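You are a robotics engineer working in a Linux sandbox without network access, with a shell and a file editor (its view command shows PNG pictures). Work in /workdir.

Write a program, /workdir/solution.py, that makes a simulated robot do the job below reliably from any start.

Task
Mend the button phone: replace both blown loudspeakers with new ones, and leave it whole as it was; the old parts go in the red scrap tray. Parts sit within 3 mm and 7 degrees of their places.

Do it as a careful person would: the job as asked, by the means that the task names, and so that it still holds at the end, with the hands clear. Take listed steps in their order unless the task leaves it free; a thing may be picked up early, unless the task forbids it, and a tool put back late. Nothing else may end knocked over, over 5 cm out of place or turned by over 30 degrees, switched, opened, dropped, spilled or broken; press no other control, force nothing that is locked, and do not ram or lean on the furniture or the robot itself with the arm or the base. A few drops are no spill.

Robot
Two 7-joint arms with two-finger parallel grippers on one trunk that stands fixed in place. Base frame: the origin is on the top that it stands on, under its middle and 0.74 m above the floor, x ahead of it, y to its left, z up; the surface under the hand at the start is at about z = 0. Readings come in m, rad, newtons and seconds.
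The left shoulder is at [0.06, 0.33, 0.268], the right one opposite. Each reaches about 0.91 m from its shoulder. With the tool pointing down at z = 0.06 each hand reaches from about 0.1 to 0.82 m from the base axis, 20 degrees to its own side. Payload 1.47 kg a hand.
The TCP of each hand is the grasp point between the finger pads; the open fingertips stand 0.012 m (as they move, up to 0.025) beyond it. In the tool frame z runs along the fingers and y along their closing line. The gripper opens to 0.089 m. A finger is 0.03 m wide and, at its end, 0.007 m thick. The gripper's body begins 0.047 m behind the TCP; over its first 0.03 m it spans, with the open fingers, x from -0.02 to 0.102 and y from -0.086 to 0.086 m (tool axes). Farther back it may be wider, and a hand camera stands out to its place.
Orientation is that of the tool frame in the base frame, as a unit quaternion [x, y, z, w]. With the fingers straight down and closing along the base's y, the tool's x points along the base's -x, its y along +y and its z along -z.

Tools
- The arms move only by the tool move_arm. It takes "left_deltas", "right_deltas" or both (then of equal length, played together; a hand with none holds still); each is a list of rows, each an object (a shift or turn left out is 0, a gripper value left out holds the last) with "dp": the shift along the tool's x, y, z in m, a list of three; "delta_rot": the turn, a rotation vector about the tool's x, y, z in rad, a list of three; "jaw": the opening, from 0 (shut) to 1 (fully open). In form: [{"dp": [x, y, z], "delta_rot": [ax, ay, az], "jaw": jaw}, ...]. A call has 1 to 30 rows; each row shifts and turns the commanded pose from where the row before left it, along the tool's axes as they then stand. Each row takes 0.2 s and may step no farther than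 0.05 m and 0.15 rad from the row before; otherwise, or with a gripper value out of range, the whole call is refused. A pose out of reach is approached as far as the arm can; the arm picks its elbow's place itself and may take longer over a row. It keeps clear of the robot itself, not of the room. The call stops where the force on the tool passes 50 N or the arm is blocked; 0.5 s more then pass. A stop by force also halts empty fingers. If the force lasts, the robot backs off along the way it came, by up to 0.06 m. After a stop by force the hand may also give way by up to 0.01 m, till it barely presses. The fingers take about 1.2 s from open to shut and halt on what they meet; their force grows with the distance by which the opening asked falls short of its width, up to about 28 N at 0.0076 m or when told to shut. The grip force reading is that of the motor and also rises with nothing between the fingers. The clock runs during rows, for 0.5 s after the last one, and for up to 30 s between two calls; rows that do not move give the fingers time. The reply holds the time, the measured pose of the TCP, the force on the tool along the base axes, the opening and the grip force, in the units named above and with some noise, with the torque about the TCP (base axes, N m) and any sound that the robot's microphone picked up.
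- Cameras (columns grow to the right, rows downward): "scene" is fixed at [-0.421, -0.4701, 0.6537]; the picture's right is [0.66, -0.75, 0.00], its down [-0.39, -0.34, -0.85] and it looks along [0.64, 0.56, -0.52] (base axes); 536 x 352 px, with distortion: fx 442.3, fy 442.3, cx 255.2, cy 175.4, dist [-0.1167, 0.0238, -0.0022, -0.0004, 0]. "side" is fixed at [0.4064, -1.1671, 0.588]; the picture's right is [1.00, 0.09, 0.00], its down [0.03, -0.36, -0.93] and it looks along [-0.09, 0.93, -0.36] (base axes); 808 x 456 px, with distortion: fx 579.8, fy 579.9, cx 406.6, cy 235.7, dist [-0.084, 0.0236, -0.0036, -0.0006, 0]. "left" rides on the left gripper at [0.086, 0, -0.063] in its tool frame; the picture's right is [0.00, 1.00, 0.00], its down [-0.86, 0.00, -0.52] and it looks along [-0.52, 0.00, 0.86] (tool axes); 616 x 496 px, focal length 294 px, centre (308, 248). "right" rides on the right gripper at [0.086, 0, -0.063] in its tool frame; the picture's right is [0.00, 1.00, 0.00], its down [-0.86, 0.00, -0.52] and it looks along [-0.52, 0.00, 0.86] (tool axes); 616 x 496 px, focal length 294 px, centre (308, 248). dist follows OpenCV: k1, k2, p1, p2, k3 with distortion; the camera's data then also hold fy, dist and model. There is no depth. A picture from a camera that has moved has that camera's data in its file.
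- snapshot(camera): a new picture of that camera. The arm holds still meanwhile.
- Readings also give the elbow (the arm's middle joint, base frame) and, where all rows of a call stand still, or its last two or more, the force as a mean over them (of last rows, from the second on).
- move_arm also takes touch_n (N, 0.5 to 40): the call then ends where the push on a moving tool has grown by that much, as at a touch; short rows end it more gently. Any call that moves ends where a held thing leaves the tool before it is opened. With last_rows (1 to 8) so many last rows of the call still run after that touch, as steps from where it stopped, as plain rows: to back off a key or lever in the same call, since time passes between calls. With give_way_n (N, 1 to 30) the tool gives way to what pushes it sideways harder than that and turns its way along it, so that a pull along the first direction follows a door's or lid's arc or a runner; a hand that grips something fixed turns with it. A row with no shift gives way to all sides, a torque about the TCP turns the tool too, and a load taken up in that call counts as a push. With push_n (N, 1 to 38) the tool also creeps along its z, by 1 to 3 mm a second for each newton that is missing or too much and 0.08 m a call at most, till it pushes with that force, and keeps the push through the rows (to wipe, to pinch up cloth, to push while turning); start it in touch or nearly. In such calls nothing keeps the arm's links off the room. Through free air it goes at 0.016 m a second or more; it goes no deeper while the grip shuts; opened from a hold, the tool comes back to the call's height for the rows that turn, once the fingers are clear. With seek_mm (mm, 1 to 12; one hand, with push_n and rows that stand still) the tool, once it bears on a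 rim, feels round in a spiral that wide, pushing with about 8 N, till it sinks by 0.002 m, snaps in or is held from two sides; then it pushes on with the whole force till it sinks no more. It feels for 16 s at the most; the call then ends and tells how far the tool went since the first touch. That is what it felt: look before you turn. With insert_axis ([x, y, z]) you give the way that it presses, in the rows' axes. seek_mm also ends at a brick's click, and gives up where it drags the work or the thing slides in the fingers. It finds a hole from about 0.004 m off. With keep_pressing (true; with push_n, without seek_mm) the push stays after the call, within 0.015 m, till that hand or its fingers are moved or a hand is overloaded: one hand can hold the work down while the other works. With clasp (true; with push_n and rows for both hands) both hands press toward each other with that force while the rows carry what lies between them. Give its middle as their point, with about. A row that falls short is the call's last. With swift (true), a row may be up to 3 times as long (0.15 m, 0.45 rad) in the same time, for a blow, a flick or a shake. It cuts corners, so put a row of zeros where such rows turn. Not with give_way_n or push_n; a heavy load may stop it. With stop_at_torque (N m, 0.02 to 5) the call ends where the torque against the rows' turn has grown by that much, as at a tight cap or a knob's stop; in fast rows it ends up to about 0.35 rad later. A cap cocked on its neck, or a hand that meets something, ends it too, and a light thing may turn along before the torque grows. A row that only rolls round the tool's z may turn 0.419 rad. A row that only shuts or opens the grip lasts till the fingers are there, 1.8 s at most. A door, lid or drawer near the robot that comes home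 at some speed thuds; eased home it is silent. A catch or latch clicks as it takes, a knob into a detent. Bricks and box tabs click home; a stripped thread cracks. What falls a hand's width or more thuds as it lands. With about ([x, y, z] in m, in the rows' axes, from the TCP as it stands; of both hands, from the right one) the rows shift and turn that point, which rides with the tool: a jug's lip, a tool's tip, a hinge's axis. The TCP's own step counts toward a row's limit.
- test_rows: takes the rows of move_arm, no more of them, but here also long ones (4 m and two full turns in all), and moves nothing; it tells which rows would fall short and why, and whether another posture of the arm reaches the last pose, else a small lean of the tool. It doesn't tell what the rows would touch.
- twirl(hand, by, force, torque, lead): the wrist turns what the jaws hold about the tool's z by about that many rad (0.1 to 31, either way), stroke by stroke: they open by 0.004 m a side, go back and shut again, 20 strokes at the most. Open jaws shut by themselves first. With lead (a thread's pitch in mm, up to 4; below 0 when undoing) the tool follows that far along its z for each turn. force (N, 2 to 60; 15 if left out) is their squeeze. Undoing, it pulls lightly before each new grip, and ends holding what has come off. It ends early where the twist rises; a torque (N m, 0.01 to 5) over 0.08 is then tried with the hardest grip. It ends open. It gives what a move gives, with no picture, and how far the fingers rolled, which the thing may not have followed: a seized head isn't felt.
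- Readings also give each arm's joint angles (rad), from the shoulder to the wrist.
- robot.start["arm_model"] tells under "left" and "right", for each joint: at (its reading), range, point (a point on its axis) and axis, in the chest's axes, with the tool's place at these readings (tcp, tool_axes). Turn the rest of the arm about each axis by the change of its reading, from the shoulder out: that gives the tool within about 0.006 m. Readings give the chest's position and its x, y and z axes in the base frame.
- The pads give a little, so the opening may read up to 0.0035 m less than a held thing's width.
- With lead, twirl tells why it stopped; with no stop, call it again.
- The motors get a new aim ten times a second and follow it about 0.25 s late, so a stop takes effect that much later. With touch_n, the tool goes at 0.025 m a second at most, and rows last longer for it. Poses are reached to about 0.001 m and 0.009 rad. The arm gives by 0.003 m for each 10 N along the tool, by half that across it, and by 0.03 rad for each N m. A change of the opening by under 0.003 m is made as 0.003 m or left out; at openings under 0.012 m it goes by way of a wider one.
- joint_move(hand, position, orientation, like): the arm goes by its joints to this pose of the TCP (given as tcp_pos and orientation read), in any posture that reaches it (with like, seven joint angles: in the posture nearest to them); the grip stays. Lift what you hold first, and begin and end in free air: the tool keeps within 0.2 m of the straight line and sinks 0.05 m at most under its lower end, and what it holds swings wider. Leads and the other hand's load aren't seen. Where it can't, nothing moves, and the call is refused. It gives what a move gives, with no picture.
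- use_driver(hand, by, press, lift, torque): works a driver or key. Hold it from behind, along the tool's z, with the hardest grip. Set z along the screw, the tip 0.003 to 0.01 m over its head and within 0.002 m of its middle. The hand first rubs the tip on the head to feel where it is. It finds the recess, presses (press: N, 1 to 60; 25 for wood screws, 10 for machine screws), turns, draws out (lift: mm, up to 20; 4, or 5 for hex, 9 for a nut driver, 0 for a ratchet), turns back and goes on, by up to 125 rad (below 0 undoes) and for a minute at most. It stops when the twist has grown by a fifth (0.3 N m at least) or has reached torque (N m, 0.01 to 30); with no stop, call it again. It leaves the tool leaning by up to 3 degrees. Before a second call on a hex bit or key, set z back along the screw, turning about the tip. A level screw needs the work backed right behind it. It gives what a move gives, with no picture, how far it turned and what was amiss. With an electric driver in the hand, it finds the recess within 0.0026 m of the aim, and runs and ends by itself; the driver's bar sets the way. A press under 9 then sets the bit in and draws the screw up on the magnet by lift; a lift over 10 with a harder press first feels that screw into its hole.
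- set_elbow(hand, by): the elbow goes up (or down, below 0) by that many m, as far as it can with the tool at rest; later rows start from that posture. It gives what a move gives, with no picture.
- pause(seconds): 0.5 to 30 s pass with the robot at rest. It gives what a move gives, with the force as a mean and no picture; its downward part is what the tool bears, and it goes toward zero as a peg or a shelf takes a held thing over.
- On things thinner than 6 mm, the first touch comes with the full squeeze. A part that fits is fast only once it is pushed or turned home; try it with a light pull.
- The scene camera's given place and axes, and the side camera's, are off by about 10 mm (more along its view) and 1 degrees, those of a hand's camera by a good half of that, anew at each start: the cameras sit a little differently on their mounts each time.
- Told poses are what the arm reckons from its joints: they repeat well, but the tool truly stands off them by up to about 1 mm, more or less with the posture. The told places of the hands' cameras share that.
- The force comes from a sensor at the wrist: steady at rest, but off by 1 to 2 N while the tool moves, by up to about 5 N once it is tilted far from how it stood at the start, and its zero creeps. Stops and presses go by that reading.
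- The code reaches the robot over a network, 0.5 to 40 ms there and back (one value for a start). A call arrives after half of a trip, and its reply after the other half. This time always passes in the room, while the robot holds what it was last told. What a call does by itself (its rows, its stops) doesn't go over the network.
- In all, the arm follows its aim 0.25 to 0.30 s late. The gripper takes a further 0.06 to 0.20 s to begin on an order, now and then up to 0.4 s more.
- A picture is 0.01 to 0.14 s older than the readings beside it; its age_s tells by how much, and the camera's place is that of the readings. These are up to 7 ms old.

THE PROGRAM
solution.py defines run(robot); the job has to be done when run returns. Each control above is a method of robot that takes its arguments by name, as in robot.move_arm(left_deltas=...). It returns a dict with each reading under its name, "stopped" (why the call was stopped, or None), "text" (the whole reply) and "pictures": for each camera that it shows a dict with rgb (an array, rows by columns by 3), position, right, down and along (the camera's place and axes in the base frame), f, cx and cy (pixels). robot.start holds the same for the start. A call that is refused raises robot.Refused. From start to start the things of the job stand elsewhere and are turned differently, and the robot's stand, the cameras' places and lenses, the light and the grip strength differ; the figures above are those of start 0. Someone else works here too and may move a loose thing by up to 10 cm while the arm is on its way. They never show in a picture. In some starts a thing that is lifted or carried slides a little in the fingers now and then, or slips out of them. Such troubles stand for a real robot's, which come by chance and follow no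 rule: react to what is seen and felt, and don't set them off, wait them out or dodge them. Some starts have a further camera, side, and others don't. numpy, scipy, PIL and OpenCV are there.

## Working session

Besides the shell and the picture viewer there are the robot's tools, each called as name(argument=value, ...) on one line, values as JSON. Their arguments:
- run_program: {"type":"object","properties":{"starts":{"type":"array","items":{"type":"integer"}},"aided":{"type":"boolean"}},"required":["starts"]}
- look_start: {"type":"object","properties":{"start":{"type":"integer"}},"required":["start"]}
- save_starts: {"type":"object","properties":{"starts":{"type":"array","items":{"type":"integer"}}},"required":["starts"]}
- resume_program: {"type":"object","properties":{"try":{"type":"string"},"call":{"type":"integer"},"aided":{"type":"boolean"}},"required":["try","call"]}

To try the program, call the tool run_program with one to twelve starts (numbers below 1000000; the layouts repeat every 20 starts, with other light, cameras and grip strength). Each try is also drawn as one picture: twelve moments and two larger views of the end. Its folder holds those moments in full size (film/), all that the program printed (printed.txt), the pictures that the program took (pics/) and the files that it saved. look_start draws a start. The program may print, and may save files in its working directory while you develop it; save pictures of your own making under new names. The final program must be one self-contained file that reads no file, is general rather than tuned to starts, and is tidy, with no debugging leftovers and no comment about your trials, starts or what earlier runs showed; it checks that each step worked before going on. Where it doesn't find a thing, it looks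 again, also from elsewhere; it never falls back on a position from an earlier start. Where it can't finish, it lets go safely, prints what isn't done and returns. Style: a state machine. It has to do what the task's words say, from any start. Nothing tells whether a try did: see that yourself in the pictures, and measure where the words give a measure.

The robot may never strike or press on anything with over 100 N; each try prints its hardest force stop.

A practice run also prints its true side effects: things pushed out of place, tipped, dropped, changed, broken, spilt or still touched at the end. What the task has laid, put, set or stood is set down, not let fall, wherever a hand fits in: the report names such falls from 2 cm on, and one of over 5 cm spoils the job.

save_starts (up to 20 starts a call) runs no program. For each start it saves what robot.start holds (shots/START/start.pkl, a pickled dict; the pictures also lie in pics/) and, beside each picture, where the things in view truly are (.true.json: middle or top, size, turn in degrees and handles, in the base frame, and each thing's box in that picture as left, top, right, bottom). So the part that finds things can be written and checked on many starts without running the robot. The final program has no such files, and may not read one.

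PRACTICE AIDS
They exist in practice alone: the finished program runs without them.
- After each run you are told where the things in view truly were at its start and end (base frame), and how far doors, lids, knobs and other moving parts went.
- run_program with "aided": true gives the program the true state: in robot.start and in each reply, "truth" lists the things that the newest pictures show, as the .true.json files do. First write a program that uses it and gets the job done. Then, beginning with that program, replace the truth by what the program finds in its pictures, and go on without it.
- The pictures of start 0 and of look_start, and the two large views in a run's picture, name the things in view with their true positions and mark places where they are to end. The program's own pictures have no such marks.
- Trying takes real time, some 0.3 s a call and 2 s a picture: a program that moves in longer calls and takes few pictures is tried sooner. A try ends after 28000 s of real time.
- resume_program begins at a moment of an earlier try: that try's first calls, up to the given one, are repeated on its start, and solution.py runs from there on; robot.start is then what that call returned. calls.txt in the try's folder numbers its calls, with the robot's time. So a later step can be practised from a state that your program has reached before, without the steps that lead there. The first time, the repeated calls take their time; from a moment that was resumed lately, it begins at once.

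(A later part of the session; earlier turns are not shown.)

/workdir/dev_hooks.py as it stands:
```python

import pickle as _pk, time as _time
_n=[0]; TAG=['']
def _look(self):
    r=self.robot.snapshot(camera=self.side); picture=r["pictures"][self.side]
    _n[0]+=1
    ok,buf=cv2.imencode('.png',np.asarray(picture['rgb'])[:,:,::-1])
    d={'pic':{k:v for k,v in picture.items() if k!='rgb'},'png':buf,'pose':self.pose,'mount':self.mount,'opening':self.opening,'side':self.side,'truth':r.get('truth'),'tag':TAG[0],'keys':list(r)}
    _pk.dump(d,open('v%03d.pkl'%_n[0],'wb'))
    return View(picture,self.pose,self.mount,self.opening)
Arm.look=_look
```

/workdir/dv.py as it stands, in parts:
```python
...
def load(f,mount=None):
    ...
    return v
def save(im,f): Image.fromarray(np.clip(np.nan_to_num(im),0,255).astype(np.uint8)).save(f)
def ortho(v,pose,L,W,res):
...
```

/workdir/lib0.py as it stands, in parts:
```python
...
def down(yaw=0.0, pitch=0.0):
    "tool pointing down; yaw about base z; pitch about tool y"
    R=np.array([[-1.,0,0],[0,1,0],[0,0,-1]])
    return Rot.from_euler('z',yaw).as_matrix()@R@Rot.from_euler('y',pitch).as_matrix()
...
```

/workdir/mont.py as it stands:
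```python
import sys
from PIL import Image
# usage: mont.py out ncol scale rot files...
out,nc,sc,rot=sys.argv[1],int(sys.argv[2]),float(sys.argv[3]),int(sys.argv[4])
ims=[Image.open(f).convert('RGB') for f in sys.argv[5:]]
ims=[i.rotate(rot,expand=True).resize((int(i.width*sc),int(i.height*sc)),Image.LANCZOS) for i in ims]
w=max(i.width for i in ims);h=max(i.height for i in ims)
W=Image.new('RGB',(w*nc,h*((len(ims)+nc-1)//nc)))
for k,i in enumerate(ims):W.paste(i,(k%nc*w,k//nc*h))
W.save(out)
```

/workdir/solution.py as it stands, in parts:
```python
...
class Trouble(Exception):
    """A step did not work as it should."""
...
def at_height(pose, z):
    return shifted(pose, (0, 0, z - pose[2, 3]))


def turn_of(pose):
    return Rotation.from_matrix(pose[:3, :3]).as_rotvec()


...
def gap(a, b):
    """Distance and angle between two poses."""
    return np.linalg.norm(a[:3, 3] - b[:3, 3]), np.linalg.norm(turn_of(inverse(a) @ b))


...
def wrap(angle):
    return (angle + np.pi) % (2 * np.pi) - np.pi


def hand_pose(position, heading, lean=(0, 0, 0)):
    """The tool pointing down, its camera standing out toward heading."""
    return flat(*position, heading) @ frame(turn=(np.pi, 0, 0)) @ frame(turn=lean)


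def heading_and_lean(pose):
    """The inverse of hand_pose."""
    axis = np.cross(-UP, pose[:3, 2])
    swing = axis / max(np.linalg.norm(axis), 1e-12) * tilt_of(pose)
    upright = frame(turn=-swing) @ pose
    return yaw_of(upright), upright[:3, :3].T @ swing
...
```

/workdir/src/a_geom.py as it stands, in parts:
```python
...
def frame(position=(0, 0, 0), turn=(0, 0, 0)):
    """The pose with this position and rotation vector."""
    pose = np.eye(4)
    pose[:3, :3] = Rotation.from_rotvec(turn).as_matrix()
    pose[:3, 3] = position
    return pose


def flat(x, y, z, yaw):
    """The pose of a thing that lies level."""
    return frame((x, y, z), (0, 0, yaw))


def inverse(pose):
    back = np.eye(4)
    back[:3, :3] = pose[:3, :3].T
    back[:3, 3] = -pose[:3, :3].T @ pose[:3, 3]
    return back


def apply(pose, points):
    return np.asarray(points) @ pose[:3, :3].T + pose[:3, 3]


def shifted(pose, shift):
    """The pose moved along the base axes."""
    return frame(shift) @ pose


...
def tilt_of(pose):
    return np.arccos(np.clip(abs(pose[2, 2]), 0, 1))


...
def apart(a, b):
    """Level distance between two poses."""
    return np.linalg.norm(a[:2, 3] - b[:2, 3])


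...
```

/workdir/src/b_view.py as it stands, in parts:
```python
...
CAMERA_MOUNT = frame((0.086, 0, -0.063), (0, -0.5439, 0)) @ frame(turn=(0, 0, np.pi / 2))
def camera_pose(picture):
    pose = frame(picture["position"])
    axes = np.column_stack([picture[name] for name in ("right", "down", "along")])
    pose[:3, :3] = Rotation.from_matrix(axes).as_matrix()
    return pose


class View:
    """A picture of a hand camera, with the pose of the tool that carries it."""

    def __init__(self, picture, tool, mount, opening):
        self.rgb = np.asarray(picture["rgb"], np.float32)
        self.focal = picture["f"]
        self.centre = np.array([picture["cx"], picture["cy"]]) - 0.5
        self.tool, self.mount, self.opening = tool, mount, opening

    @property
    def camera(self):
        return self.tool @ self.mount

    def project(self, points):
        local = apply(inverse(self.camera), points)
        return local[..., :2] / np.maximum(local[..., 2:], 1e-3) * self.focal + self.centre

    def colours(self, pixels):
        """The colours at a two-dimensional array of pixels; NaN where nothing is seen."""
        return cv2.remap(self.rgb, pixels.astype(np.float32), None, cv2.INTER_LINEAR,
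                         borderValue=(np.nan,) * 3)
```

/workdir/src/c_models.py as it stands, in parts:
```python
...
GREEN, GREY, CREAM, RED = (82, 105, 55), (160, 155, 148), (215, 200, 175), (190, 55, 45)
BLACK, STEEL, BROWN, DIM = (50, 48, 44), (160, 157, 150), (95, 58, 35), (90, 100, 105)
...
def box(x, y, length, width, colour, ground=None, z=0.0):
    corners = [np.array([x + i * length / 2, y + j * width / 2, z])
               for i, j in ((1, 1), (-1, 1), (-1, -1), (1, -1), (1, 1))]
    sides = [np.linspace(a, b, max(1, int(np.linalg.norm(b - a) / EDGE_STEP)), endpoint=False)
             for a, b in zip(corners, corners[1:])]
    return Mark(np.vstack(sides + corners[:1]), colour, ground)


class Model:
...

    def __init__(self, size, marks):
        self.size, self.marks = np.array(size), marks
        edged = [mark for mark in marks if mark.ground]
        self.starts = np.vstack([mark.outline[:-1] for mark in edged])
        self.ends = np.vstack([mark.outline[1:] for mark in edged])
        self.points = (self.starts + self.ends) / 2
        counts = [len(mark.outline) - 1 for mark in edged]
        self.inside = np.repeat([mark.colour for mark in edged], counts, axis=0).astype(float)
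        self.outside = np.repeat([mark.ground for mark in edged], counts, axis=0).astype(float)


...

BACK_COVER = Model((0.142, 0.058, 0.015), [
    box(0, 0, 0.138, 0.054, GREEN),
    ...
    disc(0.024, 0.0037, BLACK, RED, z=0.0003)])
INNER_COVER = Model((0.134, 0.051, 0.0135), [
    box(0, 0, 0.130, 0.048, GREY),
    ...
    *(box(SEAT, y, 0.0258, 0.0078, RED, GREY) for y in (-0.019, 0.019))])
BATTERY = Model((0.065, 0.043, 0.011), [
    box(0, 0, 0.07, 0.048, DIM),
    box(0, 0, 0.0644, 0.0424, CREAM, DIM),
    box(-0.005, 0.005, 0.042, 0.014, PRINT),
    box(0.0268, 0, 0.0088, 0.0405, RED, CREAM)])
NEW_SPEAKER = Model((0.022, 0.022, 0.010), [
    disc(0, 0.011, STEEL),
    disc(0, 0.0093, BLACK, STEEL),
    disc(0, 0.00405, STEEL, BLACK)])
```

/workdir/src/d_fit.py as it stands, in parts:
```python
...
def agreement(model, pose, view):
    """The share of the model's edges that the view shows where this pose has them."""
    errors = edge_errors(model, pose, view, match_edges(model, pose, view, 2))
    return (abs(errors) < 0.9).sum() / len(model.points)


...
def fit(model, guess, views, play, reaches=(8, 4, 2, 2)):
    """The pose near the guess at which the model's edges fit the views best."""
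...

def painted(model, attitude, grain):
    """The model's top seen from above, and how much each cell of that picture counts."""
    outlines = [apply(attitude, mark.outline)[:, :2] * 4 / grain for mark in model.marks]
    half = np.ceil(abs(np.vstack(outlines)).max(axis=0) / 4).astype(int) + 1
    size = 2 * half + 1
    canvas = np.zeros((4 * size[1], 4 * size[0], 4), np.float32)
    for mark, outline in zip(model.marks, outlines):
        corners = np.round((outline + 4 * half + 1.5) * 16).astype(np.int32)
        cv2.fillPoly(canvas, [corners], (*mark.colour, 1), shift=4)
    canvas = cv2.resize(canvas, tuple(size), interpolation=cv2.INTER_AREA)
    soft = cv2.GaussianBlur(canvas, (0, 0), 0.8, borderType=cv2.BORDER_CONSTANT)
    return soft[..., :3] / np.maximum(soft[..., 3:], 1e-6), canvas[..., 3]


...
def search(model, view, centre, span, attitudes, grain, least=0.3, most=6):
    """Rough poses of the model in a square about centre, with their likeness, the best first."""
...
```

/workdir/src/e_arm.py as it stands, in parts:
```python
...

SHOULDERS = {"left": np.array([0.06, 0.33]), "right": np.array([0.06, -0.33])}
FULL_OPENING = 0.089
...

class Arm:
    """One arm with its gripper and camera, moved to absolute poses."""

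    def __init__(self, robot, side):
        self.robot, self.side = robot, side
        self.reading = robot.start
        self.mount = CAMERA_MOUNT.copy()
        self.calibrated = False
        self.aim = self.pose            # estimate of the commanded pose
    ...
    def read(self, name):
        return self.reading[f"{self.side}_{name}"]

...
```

```bash
cd /workdir; python - <<'E'
s=open('src/d_fit.py').read()
a=s.index('def painted')
s=s[:a]+'''def search(model, view, centre, span, attitudes):
    """Rough poses of the model within span of centre, the most alike first."""
    pattern, grain = model.painted(), model.grain
    half = np.array(pattern.shape[1::-1]) // 2
    found = []
    for attitude in attitudes:
        axes = attitude[:3, :2].T * (1, 1, 0) * grain
        cells = int(span / np.linalg.norm(axes, axis=1).min())
        photo = view.rectified(centre, axes, half + cells)
        likeness = cv2.matchTemplate(ndimage.gaussian_filter(photo, (0.6, 0.6, 0)), pattern,
                                     cv2.TM_CCOEFF_NORMED)
        peaks = (likeness > 0.4) & (likeness == cv2.dilate(likeness, np.ones((9, 9))))
        for row, column in zip(*np.nonzero(peaks)):
            shift = (column - cells) * axes[0] + (row - cells) * axes[1]
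            if np.linalg.norm(shift) <= span:
                found.append((likeness[row, column], shifted(attitude, centre + shift)))
    found.sort(key=lambda pair: -pair[0])
    return distinct([pose for _, pose in found], 0.012)


def distinct(poses, distance):
    """The poses without those that lie close to an earlier one."""
    kept = []
    for pose in poses:
        if len(kept) < 12 and all(apart(pose, other) > distance for other in kept):
            kept.append(pose)
    return kept
'''
open('src/d_fit.py','w').write(s)
s=open('src/b_view.py').read()
s+='''
    def rectified(self, centre, axes, half):
        """The plane through centre as a picture of 2 * half + 1 steps along its two axes."""
        corners = np.array([(-1, -1), (1, -1), (1, 1), (-1, 1)]) * half
        local = apply(inverse(self.camera), np.vstack([centre - half @ axes + axes, centre - half @ axes]))
        local[:2] -= local[2]
        optics = [[self.focal, 0, self.centre[0]], [0, self.focal, self.centre[1]], [0, 0, 1]]
        return cv2.warpPerspective(self.rgb, optics @ local.T, tuple(2 * half + 1),
                                   flags=cv2.INTER_LINEAR | cv2.WARP_INVERSE_MAP)
'''.replace("        corners = np.array([(-1, -1), (1, -1), (1, 1), (-1, 1)]) * half\n","")
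open('src/b_view.py','w').write(s)
s=open('src/c_models.py').read()
s=s.replace("""    def __init__(self, size, marks):
        self.size, self.marks = np.array(size), marks
""","""    def __init__(self, size, grain, marks):
        self.size, self.grain, self.marks = np.array(size), grain, marks
""").replace("""

SEAT =""","""
    def painted(self):
        \"\"\"The top as a picture with one pixel for each grain.\"\"\"
        half = (self.marks[0].outline[:, :2].max(axis=0) / self.grain).astype(int)
        size = 2 * half + 1
        canvas = np.full((4 * size[1], 4 * size[0], 3), self.marks[0].colour, np.float32)
        for mark in self.marks:
            corners = 4 * (mark.outline[:, :2] / self.grain + half) + 1.5
            cv2.fillPoly(canvas, [np.round(16 * corners).astype(np.int32)], mark.colour, shift=4)
        canvas = cv2.resize(canvas, tuple(size), interpolation=cv2.INTER_AREA)
        return cv2.GaussianBlur(canvas, (0, 0), 0.8)


SEAT =""")
s=s.replace("0.015), [","0.015), 0.002, [").replace("0.0135), [","0.0135), 0.002, [").replace("0.011), [","0.011), 0.002, [").replace("0.010), [","0.010), 0.0013, [")
s=s.replace("box(0, 0, 0.0644, 0.0424, CREAM, DIM)","box(0, 0, 0.0644, 0.043, CREAM, DIM)").replace("box(0.0268, 0, 0.0088, 0.0405, RED, CREAM)","box(0.0267, 0, 0.0086, 0.0407, RED, CREAM, z=0.00015)")
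open('src/c_models.py','w').write(s)
E
cat > tmp/t4.py <<'E'
exec(open('/workdir/dv.py').read())
import json,time
np.set_printoptions(suppress=True,linewidth=200,precision=1)
def sload(s,c):
    st=pickle.load(open(f'/workdir/shots/{s}/start.pkl','rb')); p=st['pictures'][c]
    tool=camera_pose(p)@inverse(CAMERA_MOUNT); v=View(p,tool,CAMERA_MOUNT,0)
    v.truth=json.load(open(f'/workdir/shots/{s}/pics/000_{c}.true.json'))['things']; return v
ATT=[np.eye(4)]+[flat(0,0,0,a)@frame(turn=(t,0,0)) for t in(.7,1.0) for a in np.radians(np.arange(0,180,30))]
for s in range(20):
  for c in('left','right'):
    v=sload(s,c); T=[t for t in v.truth if t['name']=='new loudspeaker']
    t0=time.time(); C=search(NEW_SPEAKER,v,np.array([.3,v.tool[1,3]/2,.012]),.4,ATT); t1=time.time()
    out=[]
    for k,g in enumerate(C):
        best=(0,None)
        for gg in ([g] if tilt_of(g)==0 else [g,g@frame(turn=(-2*tilt_of(g),0,0))]):
            p=fit(NEW_SPEAKER,gg,[v],(.005,.005,.01,.4,.4,1e-4),(3,2,2)); a=agreement(NEW_SPEAKER,p,v)
            if a>best[0]: best=(a,p)
        a,p=best
        hit=[t for t in T if np.hypot(*(g[:2,3]-t['centre'][:2]))<.025]
        if hit or a>.5: out.append(f"{'*' if hit else ''}#{k}:{a:.2f}"+(f"t{hit[0]['tilt']}/{np.degrees(tilt_of(p)):.0f}" if hit and p is not None else str(np.round(v.project(g[:3,3])))))
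    print(s,c,len(T),' '.join(out),f'{t1-t0:.1f} {time.time()-t1:.1f}')
E
python tmp/t4.py
```

```text
0 left 2 *#0:1.00t0/1 #1:0.70[338. 326.] #5:0.52[ 83. 311.] #6:0.53[183. 326.] 1.6 0.2
0 right 2 *#0:1.00t0/3 #1:0.51[491. 290.] #2:0.56[471. 302.] #7:0.52[317. 294.] #11:0.60[351. 294.] 1.6 0.4
1 left 2 *#0:1.00t0/3 #3:0.60[ 32. 254.] #4:0.93[110. 257.] #5:0.70[209. 215.] #6:0.83[207. 261.] #9:0.72[205. 272.] 1.5 0.3
1 right 2 #0:0.70[282. 264.] #1:0.78[323. 267.] *#2:1.00t0/2 *#3:1.00t0/2 #4:0.73[291. 265.] #5:0.77[357. 300.] #6:0.73[462. 265.] 1.5 0.4
2 left 2 #0:0.86[217. 195.] #1:0.78[310. 190.] #2:0.80[ 76. 280.] *#3:1.00t0/4 #4:0.57[ 48. 269.] 1.6 0.2
2 right 2 #0:0.58[550. 241.] #1:0.70[484. 245.] #2:0.70[454. 290.] #7:0.75[468. 243.] #8:0.54[439. 242.] #10:0.77[531. 238.] #11:0.56[560. 241.] 1.7 0.4
3 left 2 #0:0.77[382.  98.] #1:0.99[310. 320.] #2:0.89[273. 330.] #3:0.68[471. 122.] #7:0.52[296. 127.] 1.7 0.3
3 right 2 *#0:1.00t0/7 #1:0.75[579. 266.] #9:0.72[590. 262.] 1.8 0.3
4 left 2 *#0:1.00t0/2 *#1:1.00t0/2 #2:0.79[248. 309.] #3:0.85[213. 310.] #4:0.70[367. 296.] #5:0.69[420. 243.] #8:0.69[358. 303.] #9:0.65[247. 265.] #10:0.62[350. 301.] #11:0.73[256. 310.] 1.8 0.6
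4 right 2 *#0:1.00t0/3 #1:0.78[510. 286.] #2:0.56[474. 287.] #5:0.58[563. 218.] #6:0.60[540. 287.] 1.8 0.3
5 left 2 #0:0.70[387. 208.] #1:0.74[213. 261.] #2:0.54[192. 272.] #3:0.53[181. 268.] #8:0.58[110. 196.] #9:0.52[168. 218.] #11:0.59[ 86. 205.] 1.8 0.5
5 right 2 *#0:1.00t46/46 #1:0.53[430. 268.] #3:0.54[398. 268.] #7:0.56[442. 276.] #8:0.56[468. 267.] #9:0.67[476. 260.] 1.8 0.5
6 left 2 *#0:1.00t0/5 #1:0.70[246. 239.] #2:0.88[166. 274.] #3:0.59[120. 267.] #4:0.60[ 99. 270.] #6:0.84[248. 279.] #9:0.75[246. 289.] #10:0.60[201. 273.] 1.8 0.4
6 right 2 #0:0.77[319. 297.] #1:0.75[278. 293.] *#2:1.00t0/4 #5:0.58[482. 259.] #6:0.73[352. 333.] #8:0.70[453. 298.] #10:0.72[288. 294.] #11:0.59[328. 299.] 1.8 0.6
7 left 2 #0:0.70[248. 305.] #1:0.70[199. 280.] #7:0.53[102. 273.] #9:0.51[ 66. 294.] 1.7 0.3
7 right 2 #0:0.85[314. 307.] #1:0.62[373. 316.] #2:0.79[325. 307.] #3:0.98[362. 313.] #5:0.64[293. 303.] #6:0.57[462. 277.] #8:0.58[501. 272.] #9:0.68[350. 313.] #10:0.63[398. 254.] 1.7 0.5
8 left 2 #0:0.53[193. 311.] #1:0.51[105. 313.] #2:0.70[239. 265.] #3:0.74[244. 312.] #4:0.94[155. 314.] #6:0.84[152. 326.] 1.7 0.4
8 right 2 #0:0.74[318. 317.] #1:0.73[352. 316.] #8:0.56[367. 317.] #10:0.74[310. 318.] 1.7 0.3
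9 left 2 #0:0.79[312. 273.] #1:0.60[415. 245.] #2:0.68[353. 259.] #3:0.53[257. 283.] #4:0.65[244. 295.] #5:0.59[419. 257.] #6:0.63[235. 294.] #7:0.65[129. 328.] #9:0.70[386. 200.] #10:0.56[218. 259.] #11:0.59[136. 323.] 1.7 0.5
9 right 2 #0:0.74[357. 267.] #1:0.73[399. 256.] #3:0.70[367. 264.] #4:0.51[575. 148.] #10:0.60[484. 188.] 1.8 0.5
10 left 2 #0:0.70[225. 193.] #1:0.64[ 11. 229.] #3:0.62[224. 245.] #5:0.67[107. 235.] #6:0.54[158. 236.] #7:0.54[221. 258.] #8:0.74[ 39. 224.] #11:0.54[215. 198.] 1.8 0.5
10 right 2 #0:0.65[320. 226.] #1:0.69[259. 220.] #2:0.74[250. 316.] #3:0.54[553. 187.] #4:0.57[273. 221.] #5:0.62[508. 289.] #6:0.58[310. 328.] #7:0.70[370. 277.] #9:0.74[520. 235.] #10:0.64[451. 190.] #11:0.53[548. 206.] 1.8 0.7
11 left 2 *#0:1.00t0/1 #1:0.70[262. 302.] #4:0.73[138. 317.] #5:0.70[223. 278.] 1.7 0.2
11 right 2 *#0:1.00t0/6 *#1:1.00t0/0 #2:0.96[340. 313.] #3:0.57[388. 326.] #4:0.86[349. 314.] #7:1.00[379. 322.] #8:0.52[376. 268.] #9:0.63[463. 301.] 1.8 0.4
12 left 2 *#0:1.00t0/3 #1:0.84[212. 261.] #2:0.70[296. 225.] #3:0.68[144. 258.] #5:0.73[251. 261.] #6:0.59[301. 269.] #8:0.73[300. 279.] #10:0.74[219. 318.] #11:0.72[161. 252.] 1.7 0.4
12 right 2 #0:0.95[368. 312.] #1:0.75[265. 321.] #3:0.68[290. 212.] #4:0.64[229. 205.] *#5:1.00t0/5 #6:0.74[469. 275.] #8:0.51[524. 177.] #10:0.57[272. 308.] #11:0.83[553. 237.] 1.7 0.8
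13 left 2 #0:0.94[404. 256.] *#1:1.00t0/6 *#2:1.00t0/56 #3:0.75[200. 294.] #4:0.64[282. 339.] #6:0.51[356. 260.] #7:0.70[234. 289.] #8:0.78[406. 262.] #9:0.54[385. 215.] #10:0.58[459. 207.] 1.7 0.6
13 right 2 *#0:1.00t0/4 *#1:1.00t0/2 #2:0.81[471. 301.] #3:0.57[525. 295.] #8:0.59[531. 229.] #10:0.69[503. 296.] #11:0.75[480. 298.] 1.6 0.4
14 left 2 #0:0.72[345. 257.] *#1:0.99t27/26 #2:0.74[391. 271.] #3:0.79[285. 312.] #4:0.56[165. 277.] #6:0.58[266. 317.] 1.7 0.3
14 right 2 *#0:1.00t27/28 #1:0.57[395. 281.] 1.7 0.2
15 left 2 #0:0.96[270. 322.] #1:0.81[237. 322.] *#2:0.89t0/3 #3:0.59[278. 323.] #5:0.60[262. 322.] #11:0.78[244. 322.] 1.7 0.5
15 right 2  1.7 0.1
16 left 2 #0:0.79[322. 211.] #1:0.98[173. 305.] #2:0.86[136. 291.] #3:0.65[428. 218.] #4:0.58[ 53. 305.] #5:0.75[424. 208.] #7:0.73[ 96. 221.] #8:0.73[ 49. 222.] #9:0.52[ 62. 296.] #10:0.54[401. 167.] #11:0.60[ 19. 273.] 1.6 0.6
16 right 2 *#0:1.00t0/2 1.6 0.1
17 left 2 #0:0.94[233. 266.] *#1:1.00t0/5 #2:0.53[187. 257.] #3:0.75[310. 281.] #4:0.74[ 55. 253.] #5:0.88[311. 272.] #8:0.58[266. 266.] 1.7 0.3
17 right 2 #0:0.93[480. 197.] *#1:1.00t0/7 #2:0.81[373. 260.] #3:0.80[337. 243.] #4:0.58[461. 155.] #5:0.52[535. 168.] #8:0.56[226. 173.] #9:0.51[416. 231.] #10:0.77[482. 204.] #11:0.62[454. 167.] 1.6 0.4
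18 left 2 #0:0.72[ 96. 221.] #1:0.59[218. 259.] #2:0.62[222. 247.] #3:0.51[153. 228.] #4:0.54[ 21. 199.] #8:0.70[227. 190.] 1.6 0.3
18 right 2 #0:0.52[352. 317.] #1:0.99[351. 225.] #2:0.70[363. 228.] #3:0.52[534. 191.] #4:0.63[323. 259.] #5:0.94[405. 238.] #6:0.54[453. 290.] #7:0.54[513. 216.] #11:0.52[418. 241.] 1.7 0.7
19 left 2 #0:0.94[200. 259.] *#1:1.00t0/5 #3:0.74[ 34. 268.] #4:0.53[154. 256.] #5:0.88[282. 259.] #6:0.70[275. 217.] #7:0.75[281. 266.] #8:0.58[135. 261.] 1.7 0.3
19 right 2 #0:0.72[289. 249.] #1:0.89[482. 241.] #2:0.72[248. 250.] *#3:1.00t0/5 #4:0.80[346. 312.] #5:0.58[460. 197.] #6:0.72[518. 237.] #7:0.68[299. 250.] #8:0.67[258. 249.] #9:0.58[240. 296.] #10:0.69[430. 239.] 1.7 0.8
```

```bash
cd /workdir; python - <<'E'
import pickle,numpy as np
for s in range(20):
    st=pickle.load(open(f'shots/{s}/start.pkl','rb'))
    print(s,np.round(st['left_tcp_pos'],2),np.round(st['right_tcp_pos'],2),np.round(st['left_joint angles'],1),np.round(st['right_joint angles'],1))
print(st['text'][:1500])
E
python mont.py tmp/m1.png 3 0.9 180 shots/{4,9,15}/pics/000_right.png runs/010_start3/pics/00[4-9]*.png runs/010_start18/pics/00[4-9]*.png runs/010_start3/pics/01[0-3]*.png; cat runs/006_start0/calls.txt | tail -5; cat e8.py | head -60
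```

```text
0 [0.39 0.25 0.28] [ 0.39 -0.04  0.3 ] [ 1.3 -0.7 -0.8  2.3 -0.5  1.4 -2.4] [ 0.6 -0.1  0.1  2.   0.   1.3 -2.4]
1 [0.41 0.4  0.3 ] [ 0.39 -0.04  0.33] [-0.6 -0.4  0.3  2.2  0.1  1.3  2.8] [ 0.6 -0.1  0.1  1.9  0.   1.4 -2.4]
2 [0.43 0.49 0.35] [ 0.46 -0.    0.25] [-1.2 -0.3  0.6  2.   0.2  1.5  2.6] [ 0.4  0.2  0.3  1.8 -0.   1.2 -2.4]
3 [ 0.39 -0.04  0.27] [ 0.41 -0.49  0.34] [ 0.7  0.1  0.1  1.8 -0.   1.2 -2.3] [-1.1 -0.4  0.5  2.   0.2  1.4  2.5]
4 [0.33 0.21 0.35] [ 0.46 -0.08  0.24] [ 1.  -0.7 -0.4  2.2 -0.3  1.6 -2.4] [ 0.5 -0.   0.1  2.  -0.   1.1 -2.6]
5 [0.56 0.34 0.25] [ 0.46 -0.03  0.27] [ 1.8 -0.7 -1.5  1.8 -0.7  1.4 -2.6] [ 0.4  0.1  0.2  1.8 -0.   1.2 -2.5]
6 [0.41 0.33 0.34] [ 0.38 -0.09  0.3 ] [ 1.3 -0.9 -0.8  2.1 -0.6  1.7 -2.5] [ 0.8 -0.3 -0.1  2.1 -0.   1.3 -2.5]
7 [0.43 0.4  0.25] [ 0.46 -0.03  0.26] [-0.6 -0.4  0.4  2.3  0.1  1.2  2.8] [ 0.3  0.1  0.4  1.9 -0.   1.2 -2.5]
8 [0.42 0.37 0.29] [ 0.39 -0.06  0.32] [-0.9 -0.5  0.6  2.3  0.3  1.3  2.8] [ 0.7 -0.2  0.   2.   0.   1.4 -2.5]
9 [0.4  0.32 0.28] [0.46 0.02 0.32] [ 1.1 -0.7 -0.8  2.3 -0.5  1.4 -2.6] [ 0.6  0.2  0.2  1.6 -0.   1.4 -2.4]
10 [0.45 0.34 0.28] [ 0.46 -0.07  0.25] [-1.  -0.4  0.8  2.2  0.3  1.3  2.8] [ 0.5  0.   0.1  2.  -0.   1.2 -2.6]
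11 [0.39 0.4  0.33] [ 0.39 -0.05  0.3 ] [-0.6 -0.5  0.3  2.2  0.2  1.4  2.8] [ 0.6 -0.2  0.1  2.   0.   1.3 -2.4]
12 [0.39 0.25 0.32] [ 0.46 -0.06  0.26] [ 1.2 -0.7 -0.7  2.2 -0.4  1.5 -2.5] [ 0.5  0.   0.1  1.9 -0.   1.2 -2.5]
13 [0.34 0.19 0.34] [ 0.37 -0.14  0.31] [ 0.9 -0.6 -0.3  2.2 -0.2  1.5 -2.5] [ 0.9 -0.4 -0.3  2.2 -0.1  1.3 -2.5]
14 [0.4  0.23 0.34] [ 0.38 -0.08  0.34] [ 1.5 -0.7 -0.8  2.1 -0.5  1.6 -2.4] [ 0.8 -0.2 -0.1  2.  -0.   1.4 -2.5]
15 [0.34 0.2  0.35] [ 0.45 -0.09  0.27] [ 1.  -0.6 -0.4  2.2 -0.2  1.5 -2.4] [ 0.5 -0.   0.1  2.   0.   1.2 -2.6]
16 [0.36 0.37 0.32] [ 0.46 -0.02  0.28] [-0.9 -0.7  0.5  2.3  0.4  1.5  2.6] [ 0.5  0.1  0.2  1.8 -0.   1.3 -2.5]
17 [0.36 0.28 0.35] [ 0.46 -0.01  0.34] [ 1.1 -0.8 -0.6  2.2 -0.4  1.6 -2.5] [ 0.5  0.1  0.2  1.5 -0.   1.5 -2.4]
18 [0.51 0.41 0.26] [ 0.46 -0.05  0.26] [ 1.1  1.1 -1.9  1.9  1.   1.7  2.2] [ 0.5  0.1  0.1  1.9 -0.   1.2 -2.5]
19 [0.36 0.29 0.35] [ 0.39 -0.04  0.34] [ 1.  -0.8 -0.6  2.2 -0.4  1.6 -2.6] [ 0.7 -0.1  0.1  1.9  0.   1.4 -2.4]
t: 0.0
left_tcp_pos: [0.3566, 0.2947, 0.349]
left_orientation: [0.0, 1.0, 0.0, 0.0]
left_contact_force: [0.0, 0.0, 0.0]
left_wrist_torque: [0.0, 0.0, 0.0]
left_grip_width: 0.0887
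left_grip_force: 0.1
left_joint angles: [0.99, -0.77, -0.555, 2.215, -0.375, 1.613, -2.588]
left_elbow: [-0.0109, 0.489, 0.5088]
right_tcp_pos: [0.3899, -0.0368, 0.3351]
right_orientation: [0.0, 1.0, 0.0, 0.0]
right_contact_force: [0.0, 0.0, 0.0]
right_wrist_torque: [0.0, 0.0, 0.0]
right_grip_width: 0.0887
right_grip_force: 0.0
right_joint angles: [0.656, -0.129, 0.065, 1.874, 0.009, 1.395, -2.423]
right_elbow: [0.069, -0.319, 0.565]
chest position: [0.0001, 0.0002, 0.2681]
chest axes: [[1.0, 0.0, 0.0], [0.0, 1.0, 0.0], [0.0, 0.0, 1.0]]
153 194.8 s move_arm
154 195.8 s move_arm
155 196.8 s move_arm
156 197.8 s move_arm
157 197.8 s snapshot
def probe(b,h,R,base,zhi,zlo,offs):
    for dx,dy in offs:
        p=np.array(base)+np.array([dx,dy])/1000
        b.go(h,[*p,zhi],R)
        b.go(h,[*p,zlo],R,step=0.001,touch_n=2.5)
        m=b.meas(h)[0]
        print('off',dx,dy,'at',np.round((m[:2]-base)*1000,1),'z',m[2],b.last[h+'_contact_force'],*[l[:20] for l in b.last['text'].split('\n') if l.startswith(('heard'))])
        b.go(h,[*p,zhi],R)
        if 'heard' in b.last['text']: print('   up: pop')
def run(robot):
    h='left'; R=down(np.pi/2)
    b=C(robot); b.quiet=True
    b.go(h,[0.275,0.16,0.09],R,jaw=0.03/0.089)
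    b.go(h,[0.275,0.16,0.06],R); b.quiet=False
    for z in np.arange(0.058,0.046,-0.001):
        b.go(h,[0.275,0.16,z],R)
        if 'heard' in b.last['text']: break
    b.quiet=True
    b.go(h,[0.275,0.16,0.09],R,jaw=0.06/0.089); tr(b.snap(h,'s0'),['inner'])
    offs=[(0,0),(1,0),(2,0),(3,0),(-1,0),(-2,0),(0,1),(0,2),(0,3),(0,-1),(0,-2),(0,0)]
    b.go(h,[0.2747,0.3604,0.09],R); b.go(h,[0.2747,0.3604,0.0278],R); b.raw(h,[{'jaw':0}])
    b.go(h,[0.2747,0.3604,0.09],R); b.go(h,[0.275,0.16,0.09],R); tr(b.snap(h,'s1'),['batt']);print(b.meas(h)[0])
    probe(b,h,R,np.array([0.275,0.1595]),0.074,0.054,offs)
    b.go(h,[0.275,0.1595,0.058],R);b.quiet=False
    for z in (0.056,0.054): b.go(h,[0.275,0.1595,z],R)
    b.go(h,[0.275,0.1595,0.058],R);b.quiet=True
    b.jaw(h,0.056);b.go(h,[0.275,0.16,0.09],R,jaw=0.075/0.089);  tr(b.snap(h,'s2'),['inner','batt'])
    b.go(h,[0.39,0.2506,0.09],R); b.go(h,[0.39,0.2506,0.0265],R); b.raw(h,[{'jaw':0}])
    b.go(h,[0.39,0.2506,0.09],R); b.go(h,[0.275,0.16,0.09],R); tr(b.snap(h,'s3'),['back']);print(b.meas(h)[0])
    probe(b,h,R,np.array([0.275,0.16]),0.074,0.052,offs)
    b.go(h,[0.275,0.16,0.06],R); b.quiet=False
    for z in np.arange(0.058,0.046,-0.001):
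        b.go(h,[0.275,0.16,z],R)
        if 'heard' in b.last['text']: break
    b.go(h,[0.275,0.16,0.0565],R)
    b.jaw(h,0.075);b.go(h,[0.275,0.16,0.09],R);  tr(b.snap(h,'s4'),['back'])Traceback (most recent call last):
  File "/workdir/mont.py", line 5, in <module>
    ims=[Image.open(f).convert('RGB') for f in sys.argv[5:]]
         ~~~~~~~~~~^^^
    fp = builtins.open(filename, "rb")
FileNotFoundError: [Errno 2] No such file or directory: 'runs/010_start3/pics/01[0-3]*.png'
```

View /workdir/tmp/m1.png

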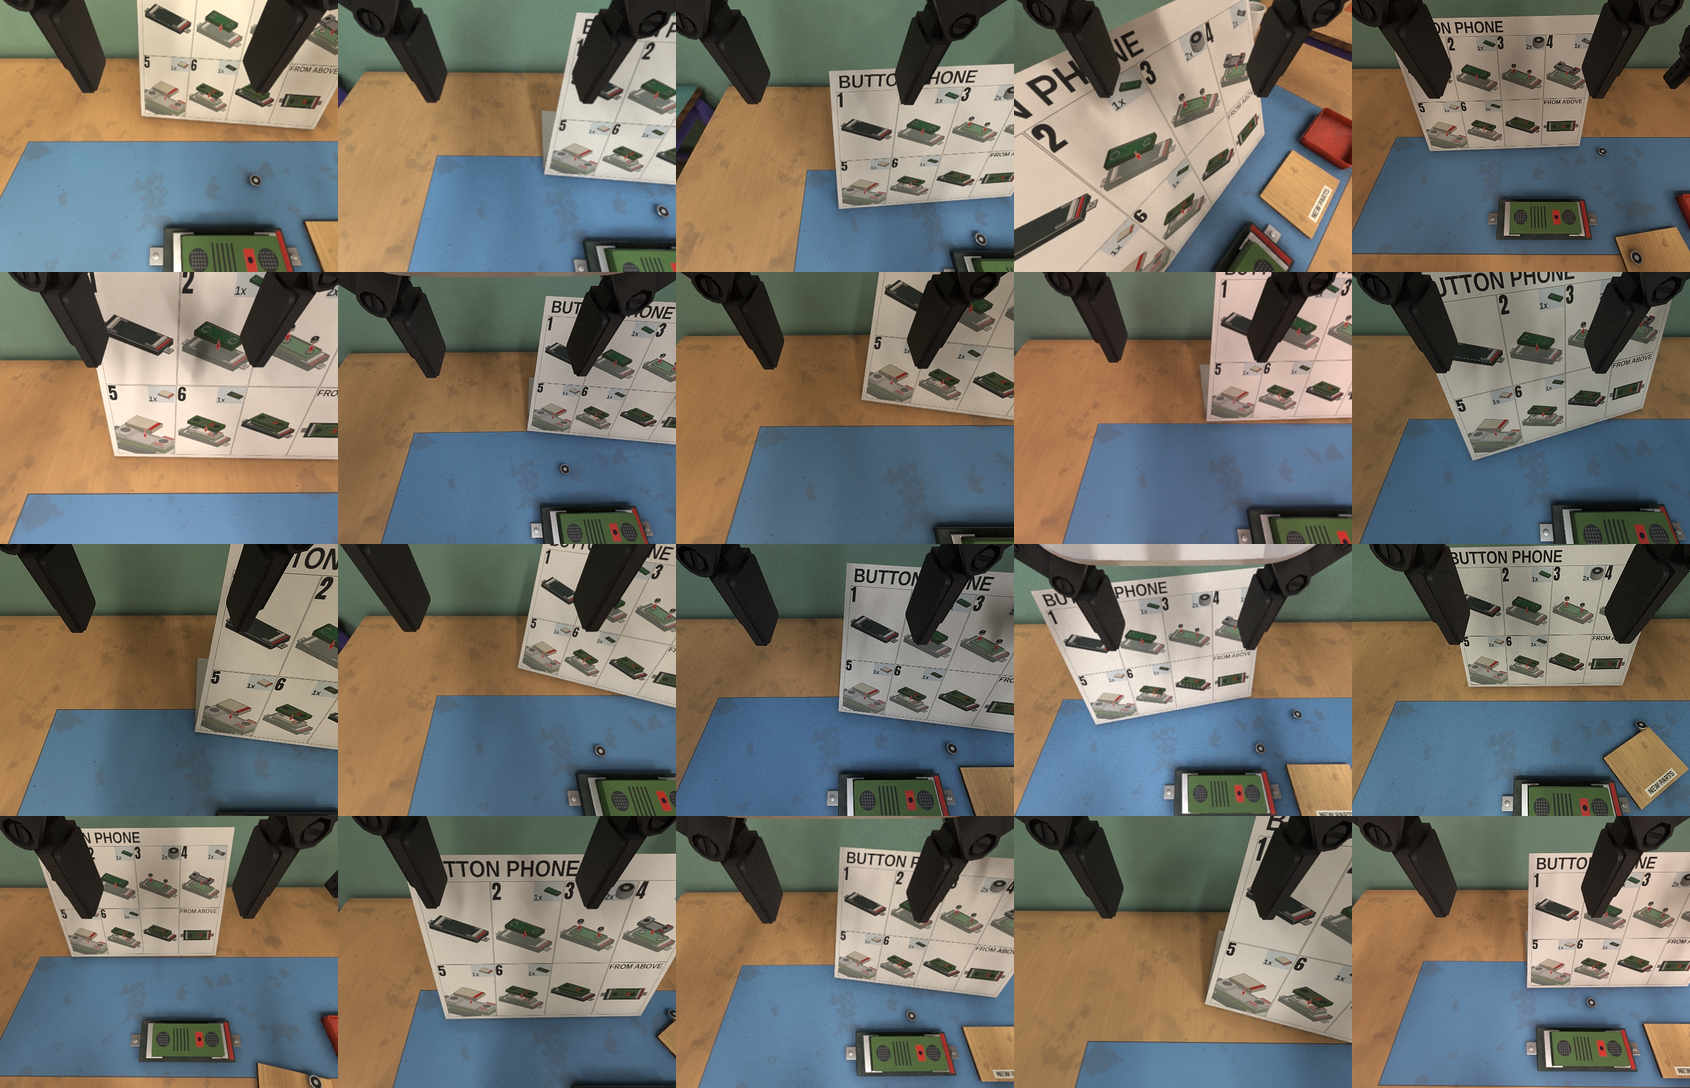

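```bash
cd /workdir; python - <<'E'
s=open('src/e_arm.py').read()
a=s.index('class Arm:')
s=s[:a]+'''def overlook(x, y, height):
    """The pose at which the camera, on the robot's side of the hand, looks straight down."""
    tool = hand_pose((0, 0, 0), np.pi, (0, CAMERA_PITCH, 0))
    return shifted(tool, (x, y, height) - (tool @ CAMERA_MOUNT)[:3, 3])


class Arm:
    """One arm with its gripper and camera, moved to absolute poses."""

    def __init__(self, robot, side):
        self.robot, self.side = robot, side
        self.sign = 1 if side == "left" else -1
        self.shoulder = np.array([SHOULDER[0], self.sign * SHOULDER[1]])
        self.reading = robot.start
        self.mount, self.calibrated = CAMERA_MOUNT.copy(), False
        self.start_afresh()

    def start_afresh(self):
        """Takes the measured pose as the commanded one, from which the rows count."""
        self.aim = self.pose
        self.doubt = 1.0        # variance of the aim, relative to that of one reading
        self.heading = self.azimuth(self.aim) + self.sign * self.read("joint angles")[6]

    def read(self, name):
        return self.reading[f"{self.side}_{name}"]

    @property
    def pose(self):
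        return frame(self.read("tcp_pos"), Rotation.from_quat(self.read("orientation")).as_rotvec())

    @property
    def opening(self):
        return self.read("grip_width")

    def azimuth(self, pose):
        x, y = pose[:2, 3] - self.shoulder
        return np.arctan2(y, x)

    def twist(self, pose):
        """About how far the wrist has to roll from its middle for this pose."""
        return wrap(heading_and_lean(pose)[0] - self.azimuth(pose))

    def path(self, targets, step, turn_step=0.14):
        """Poses at short steps through the targets, and the wound-up heading at their end."""
        poses, last = [self.aim], self.aim
        heading = self.heading + wrap(heading_and_lean(last)[0] - self.heading)
        for target in targets:
            lean, new_lean = heading_and_lean(last)[1], heading_and_lean(target)[1]
            roll = wrap(heading_and_lean(target)[0] - heading)
            shift = target[:3, 3] - last[:3, 3]
            if abs(roll) > 0.3 or np.linalg.norm(shift[:2]) > 0.05:
                roll = self.azimuth(target) + self.twist(target) - heading
            angle = abs(roll) + np.linalg.norm(new_lean - lean)
            count = max(1, int(np.ceil(max(np.linalg.norm(shift) / step, angle / turn_step))))
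            for part in np.arange(1, count + 1) / count:
                poses.append(hand_pose(last[:3, 3] + part * shift, heading + part * roll,
                                       lean + part * (new_lean - lean)))
            last, heading = target, heading + roll
        return poses, heading

    @staticmethod
    def rows(poses):
        steps = [inverse(a) @ b for a, b in zip(poses, poses[1:])]
        return [{"dp": s[:3, 3].tolist(), "delta_rot": turn_of(s).tolist()} for s in steps]

    def reaches(self, *targets):
        """Whether the arm can go through these poses; nothing moves."""
        for step, turn_step in ((0.1, 0.4), (0.2, 0.8), (0.4, 1.5)):
            rows = self.rows(self.path(targets, step, turn_step)[0])
            if len(rows) <= 30:
                try:
                    reply = self.robot.test_rows(**{f"{self.side}_deltas": rows})
                except self.robot.Refused:
                    break
                return "fall short" not in reply["text"]
        return False

    def send(self, rows, **options):
        self.reading = self.robot.move_arm(**{f"{self.side}_deltas": rows}, **options)
        return self.reading["stopped"]

    def follow(self, targets, step, opening=None, rest=0, **options):
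        """Goes straight from target to target; returns why the move was cut short, or None."""
        poses, heading = self.path(targets, step)
        rows = self.rows(poses + poses[-1:] * rest)
        if opening is not None:
            rows[0]["jaw"] = opening / FULL_OPENING
        stopped = None
        while rows and not stopped:
            stopped, rows = self.send(rows[:30], **options), rows[30:]
        if not stopped:
            self.doubt += 0.05 + (gap(self.aim, targets[-1])[0] / 0.1) ** 2
            self.aim, self.heading = targets[-1], heading
        return stopped

    def move(self, *targets, step=0.04, opening=None, rest=0):
        """Goes through free air, and makes sure of the arrival."""
        stopped = self.follow(targets, step, opening, rest)
        distance, angle = gap(self.pose, self.aim)
        if stopped or distance > 0.004 or angle > 0.03:
            self.start_afresh()
            raise Trouble(f"the {self.side} hand did not arrive ({stopped or 'out of reach'})")
        self.doubt /= self.doubt + 1
        error = inverse(self.aim) @ self.pose
        self.aim = self.aim @ frame(self.doubt * error[:3, 3], self.doubt * turn_of(error))

    def feel(self, target, force=3.0, step=0.001):
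        """Goes slowly and without turning toward the target; returns whether something was met."""
        way = target[:3, 3] - self.aim[:3, 3]
        if self.follow([shifted(self.aim, way)], step, touch_n=force):
            done = (self.pose - self.aim)[:3, 3] @ way / (way @ way)
            self.aim = shifted(self.aim, done * way)
            self.doubt += 1
            return True
        return False

    def swing(self, target):
        """Goes by the joints, high above the bench, into the posture with the elbow up."""
        posture = [-self.sign * self.azimuth(target), -0.3, 0, 2.1, 0, 1.3,
                   self.sign * self.twist(target)]
        self.reading = self.robot.joint_move(
            hand=self.side, position=target[:3, 3].tolist(), like=posture,
            orientation=Rotation.from_matrix(target[:3, :3]).as_quat().tolist())
        self.start_afresh()
        if self.reading["stopped"]:
            raise Trouble(f"the {self.side} arm was stopped ({self.reading['stopped']})")

    def set_opening(self, opening):
        self.send([{"jaw": opening / FULL_OPENING}])

    def heard(self, sound):
        return any(line.startswith("heard") and sound in line
                   for line in self.reading["text"].splitlines())

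    def look(self):
        picture = self.robot.snapshot(camera=self.side)["pictures"][self.side]
        return View(picture, self.pose[:3, 3], self.mount)
'''
s=s.replace('SHOULDERS = {"left": np.array([0.06, 0.33]), "right": np.array([0.06, -0.33])}','SHOULDER = (0.06, 0.33)')
open('src/e_arm.py','w').write(s)
s=open('src/b_view.py').read()
a=s.index('CAMERA_MOUNT'); b=s.index('    @property')
s=s[:a]+'''CAMERA_PITCH = 0.5439
CAMERA_MOUNT = frame((0.086, 0, -0.063), (0, -CAMERA_PITCH, 0)) @ frame(turn=(0, 0, np.pi / 2))


class View:
    """A picture of a hand camera, with the pose of the tool that carries it."""

    def __init__(self, picture, tcp, mount):
        self.rgb = np.asarray(picture["rgb"], np.float32)
        self.focal = picture["f"]
        self.centre = np.array([picture["cx"], picture["cy"]]) - 0.5
        axes = np.column_stack([picture[name] for name in ("right", "down", "along")])
        self.tool = frame(tcp, Rotation.from_matrix(axes @ CAMERA_MOUNT[:3, :3].T).as_rotvec())
        self.mount = mount

'''+s[b:]
open('src/b_view.py','w').write(s)
s=open('dv.py').read()
a=s.index("    tool=camera_pose"); b=s.index("def save")
s=s[:a]+"    v=View(p,pos,(d['mount'] if 'mount' in d else CAMERA_MOUNT).copy() if mount is None else mount); v.d=d; v.name=f\n    return v\n"+s[b:]
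open('dv.py','w').write(s)
s=open('dev_hooks.py').read()
s=s.replace("View(picture,self.pose,self.mount,self.opening)","View(picture,self.pose[:3,3],self.mount)")
open('dev_hooks.py','w').write(s)
E
cat > e12.py <<'E'
def run(robot):
    A=[Arm(robot,s) for s in('left','right')]
    for a in A: a.move(at_height(a.aim,0.36))
    for a in sorted(A,key=lambda a:-abs(a.aim[1,3]) if False else a.sign*a.aim[1,3]):
        a.swing(overlook(0.29,a.sign*0.18,0.45)); print(a.side,a.reading['t'],a.read('joint angles'),a.read('elbow'),np.round(gap(a.pose,overlook(0.29,a.sign*0.18,0.45)),4))
    for a in A: a.look()
E
cat src/[a-e]_*.py dev_hooks.py e12.py > solution.py
```

```text
(no output)
```

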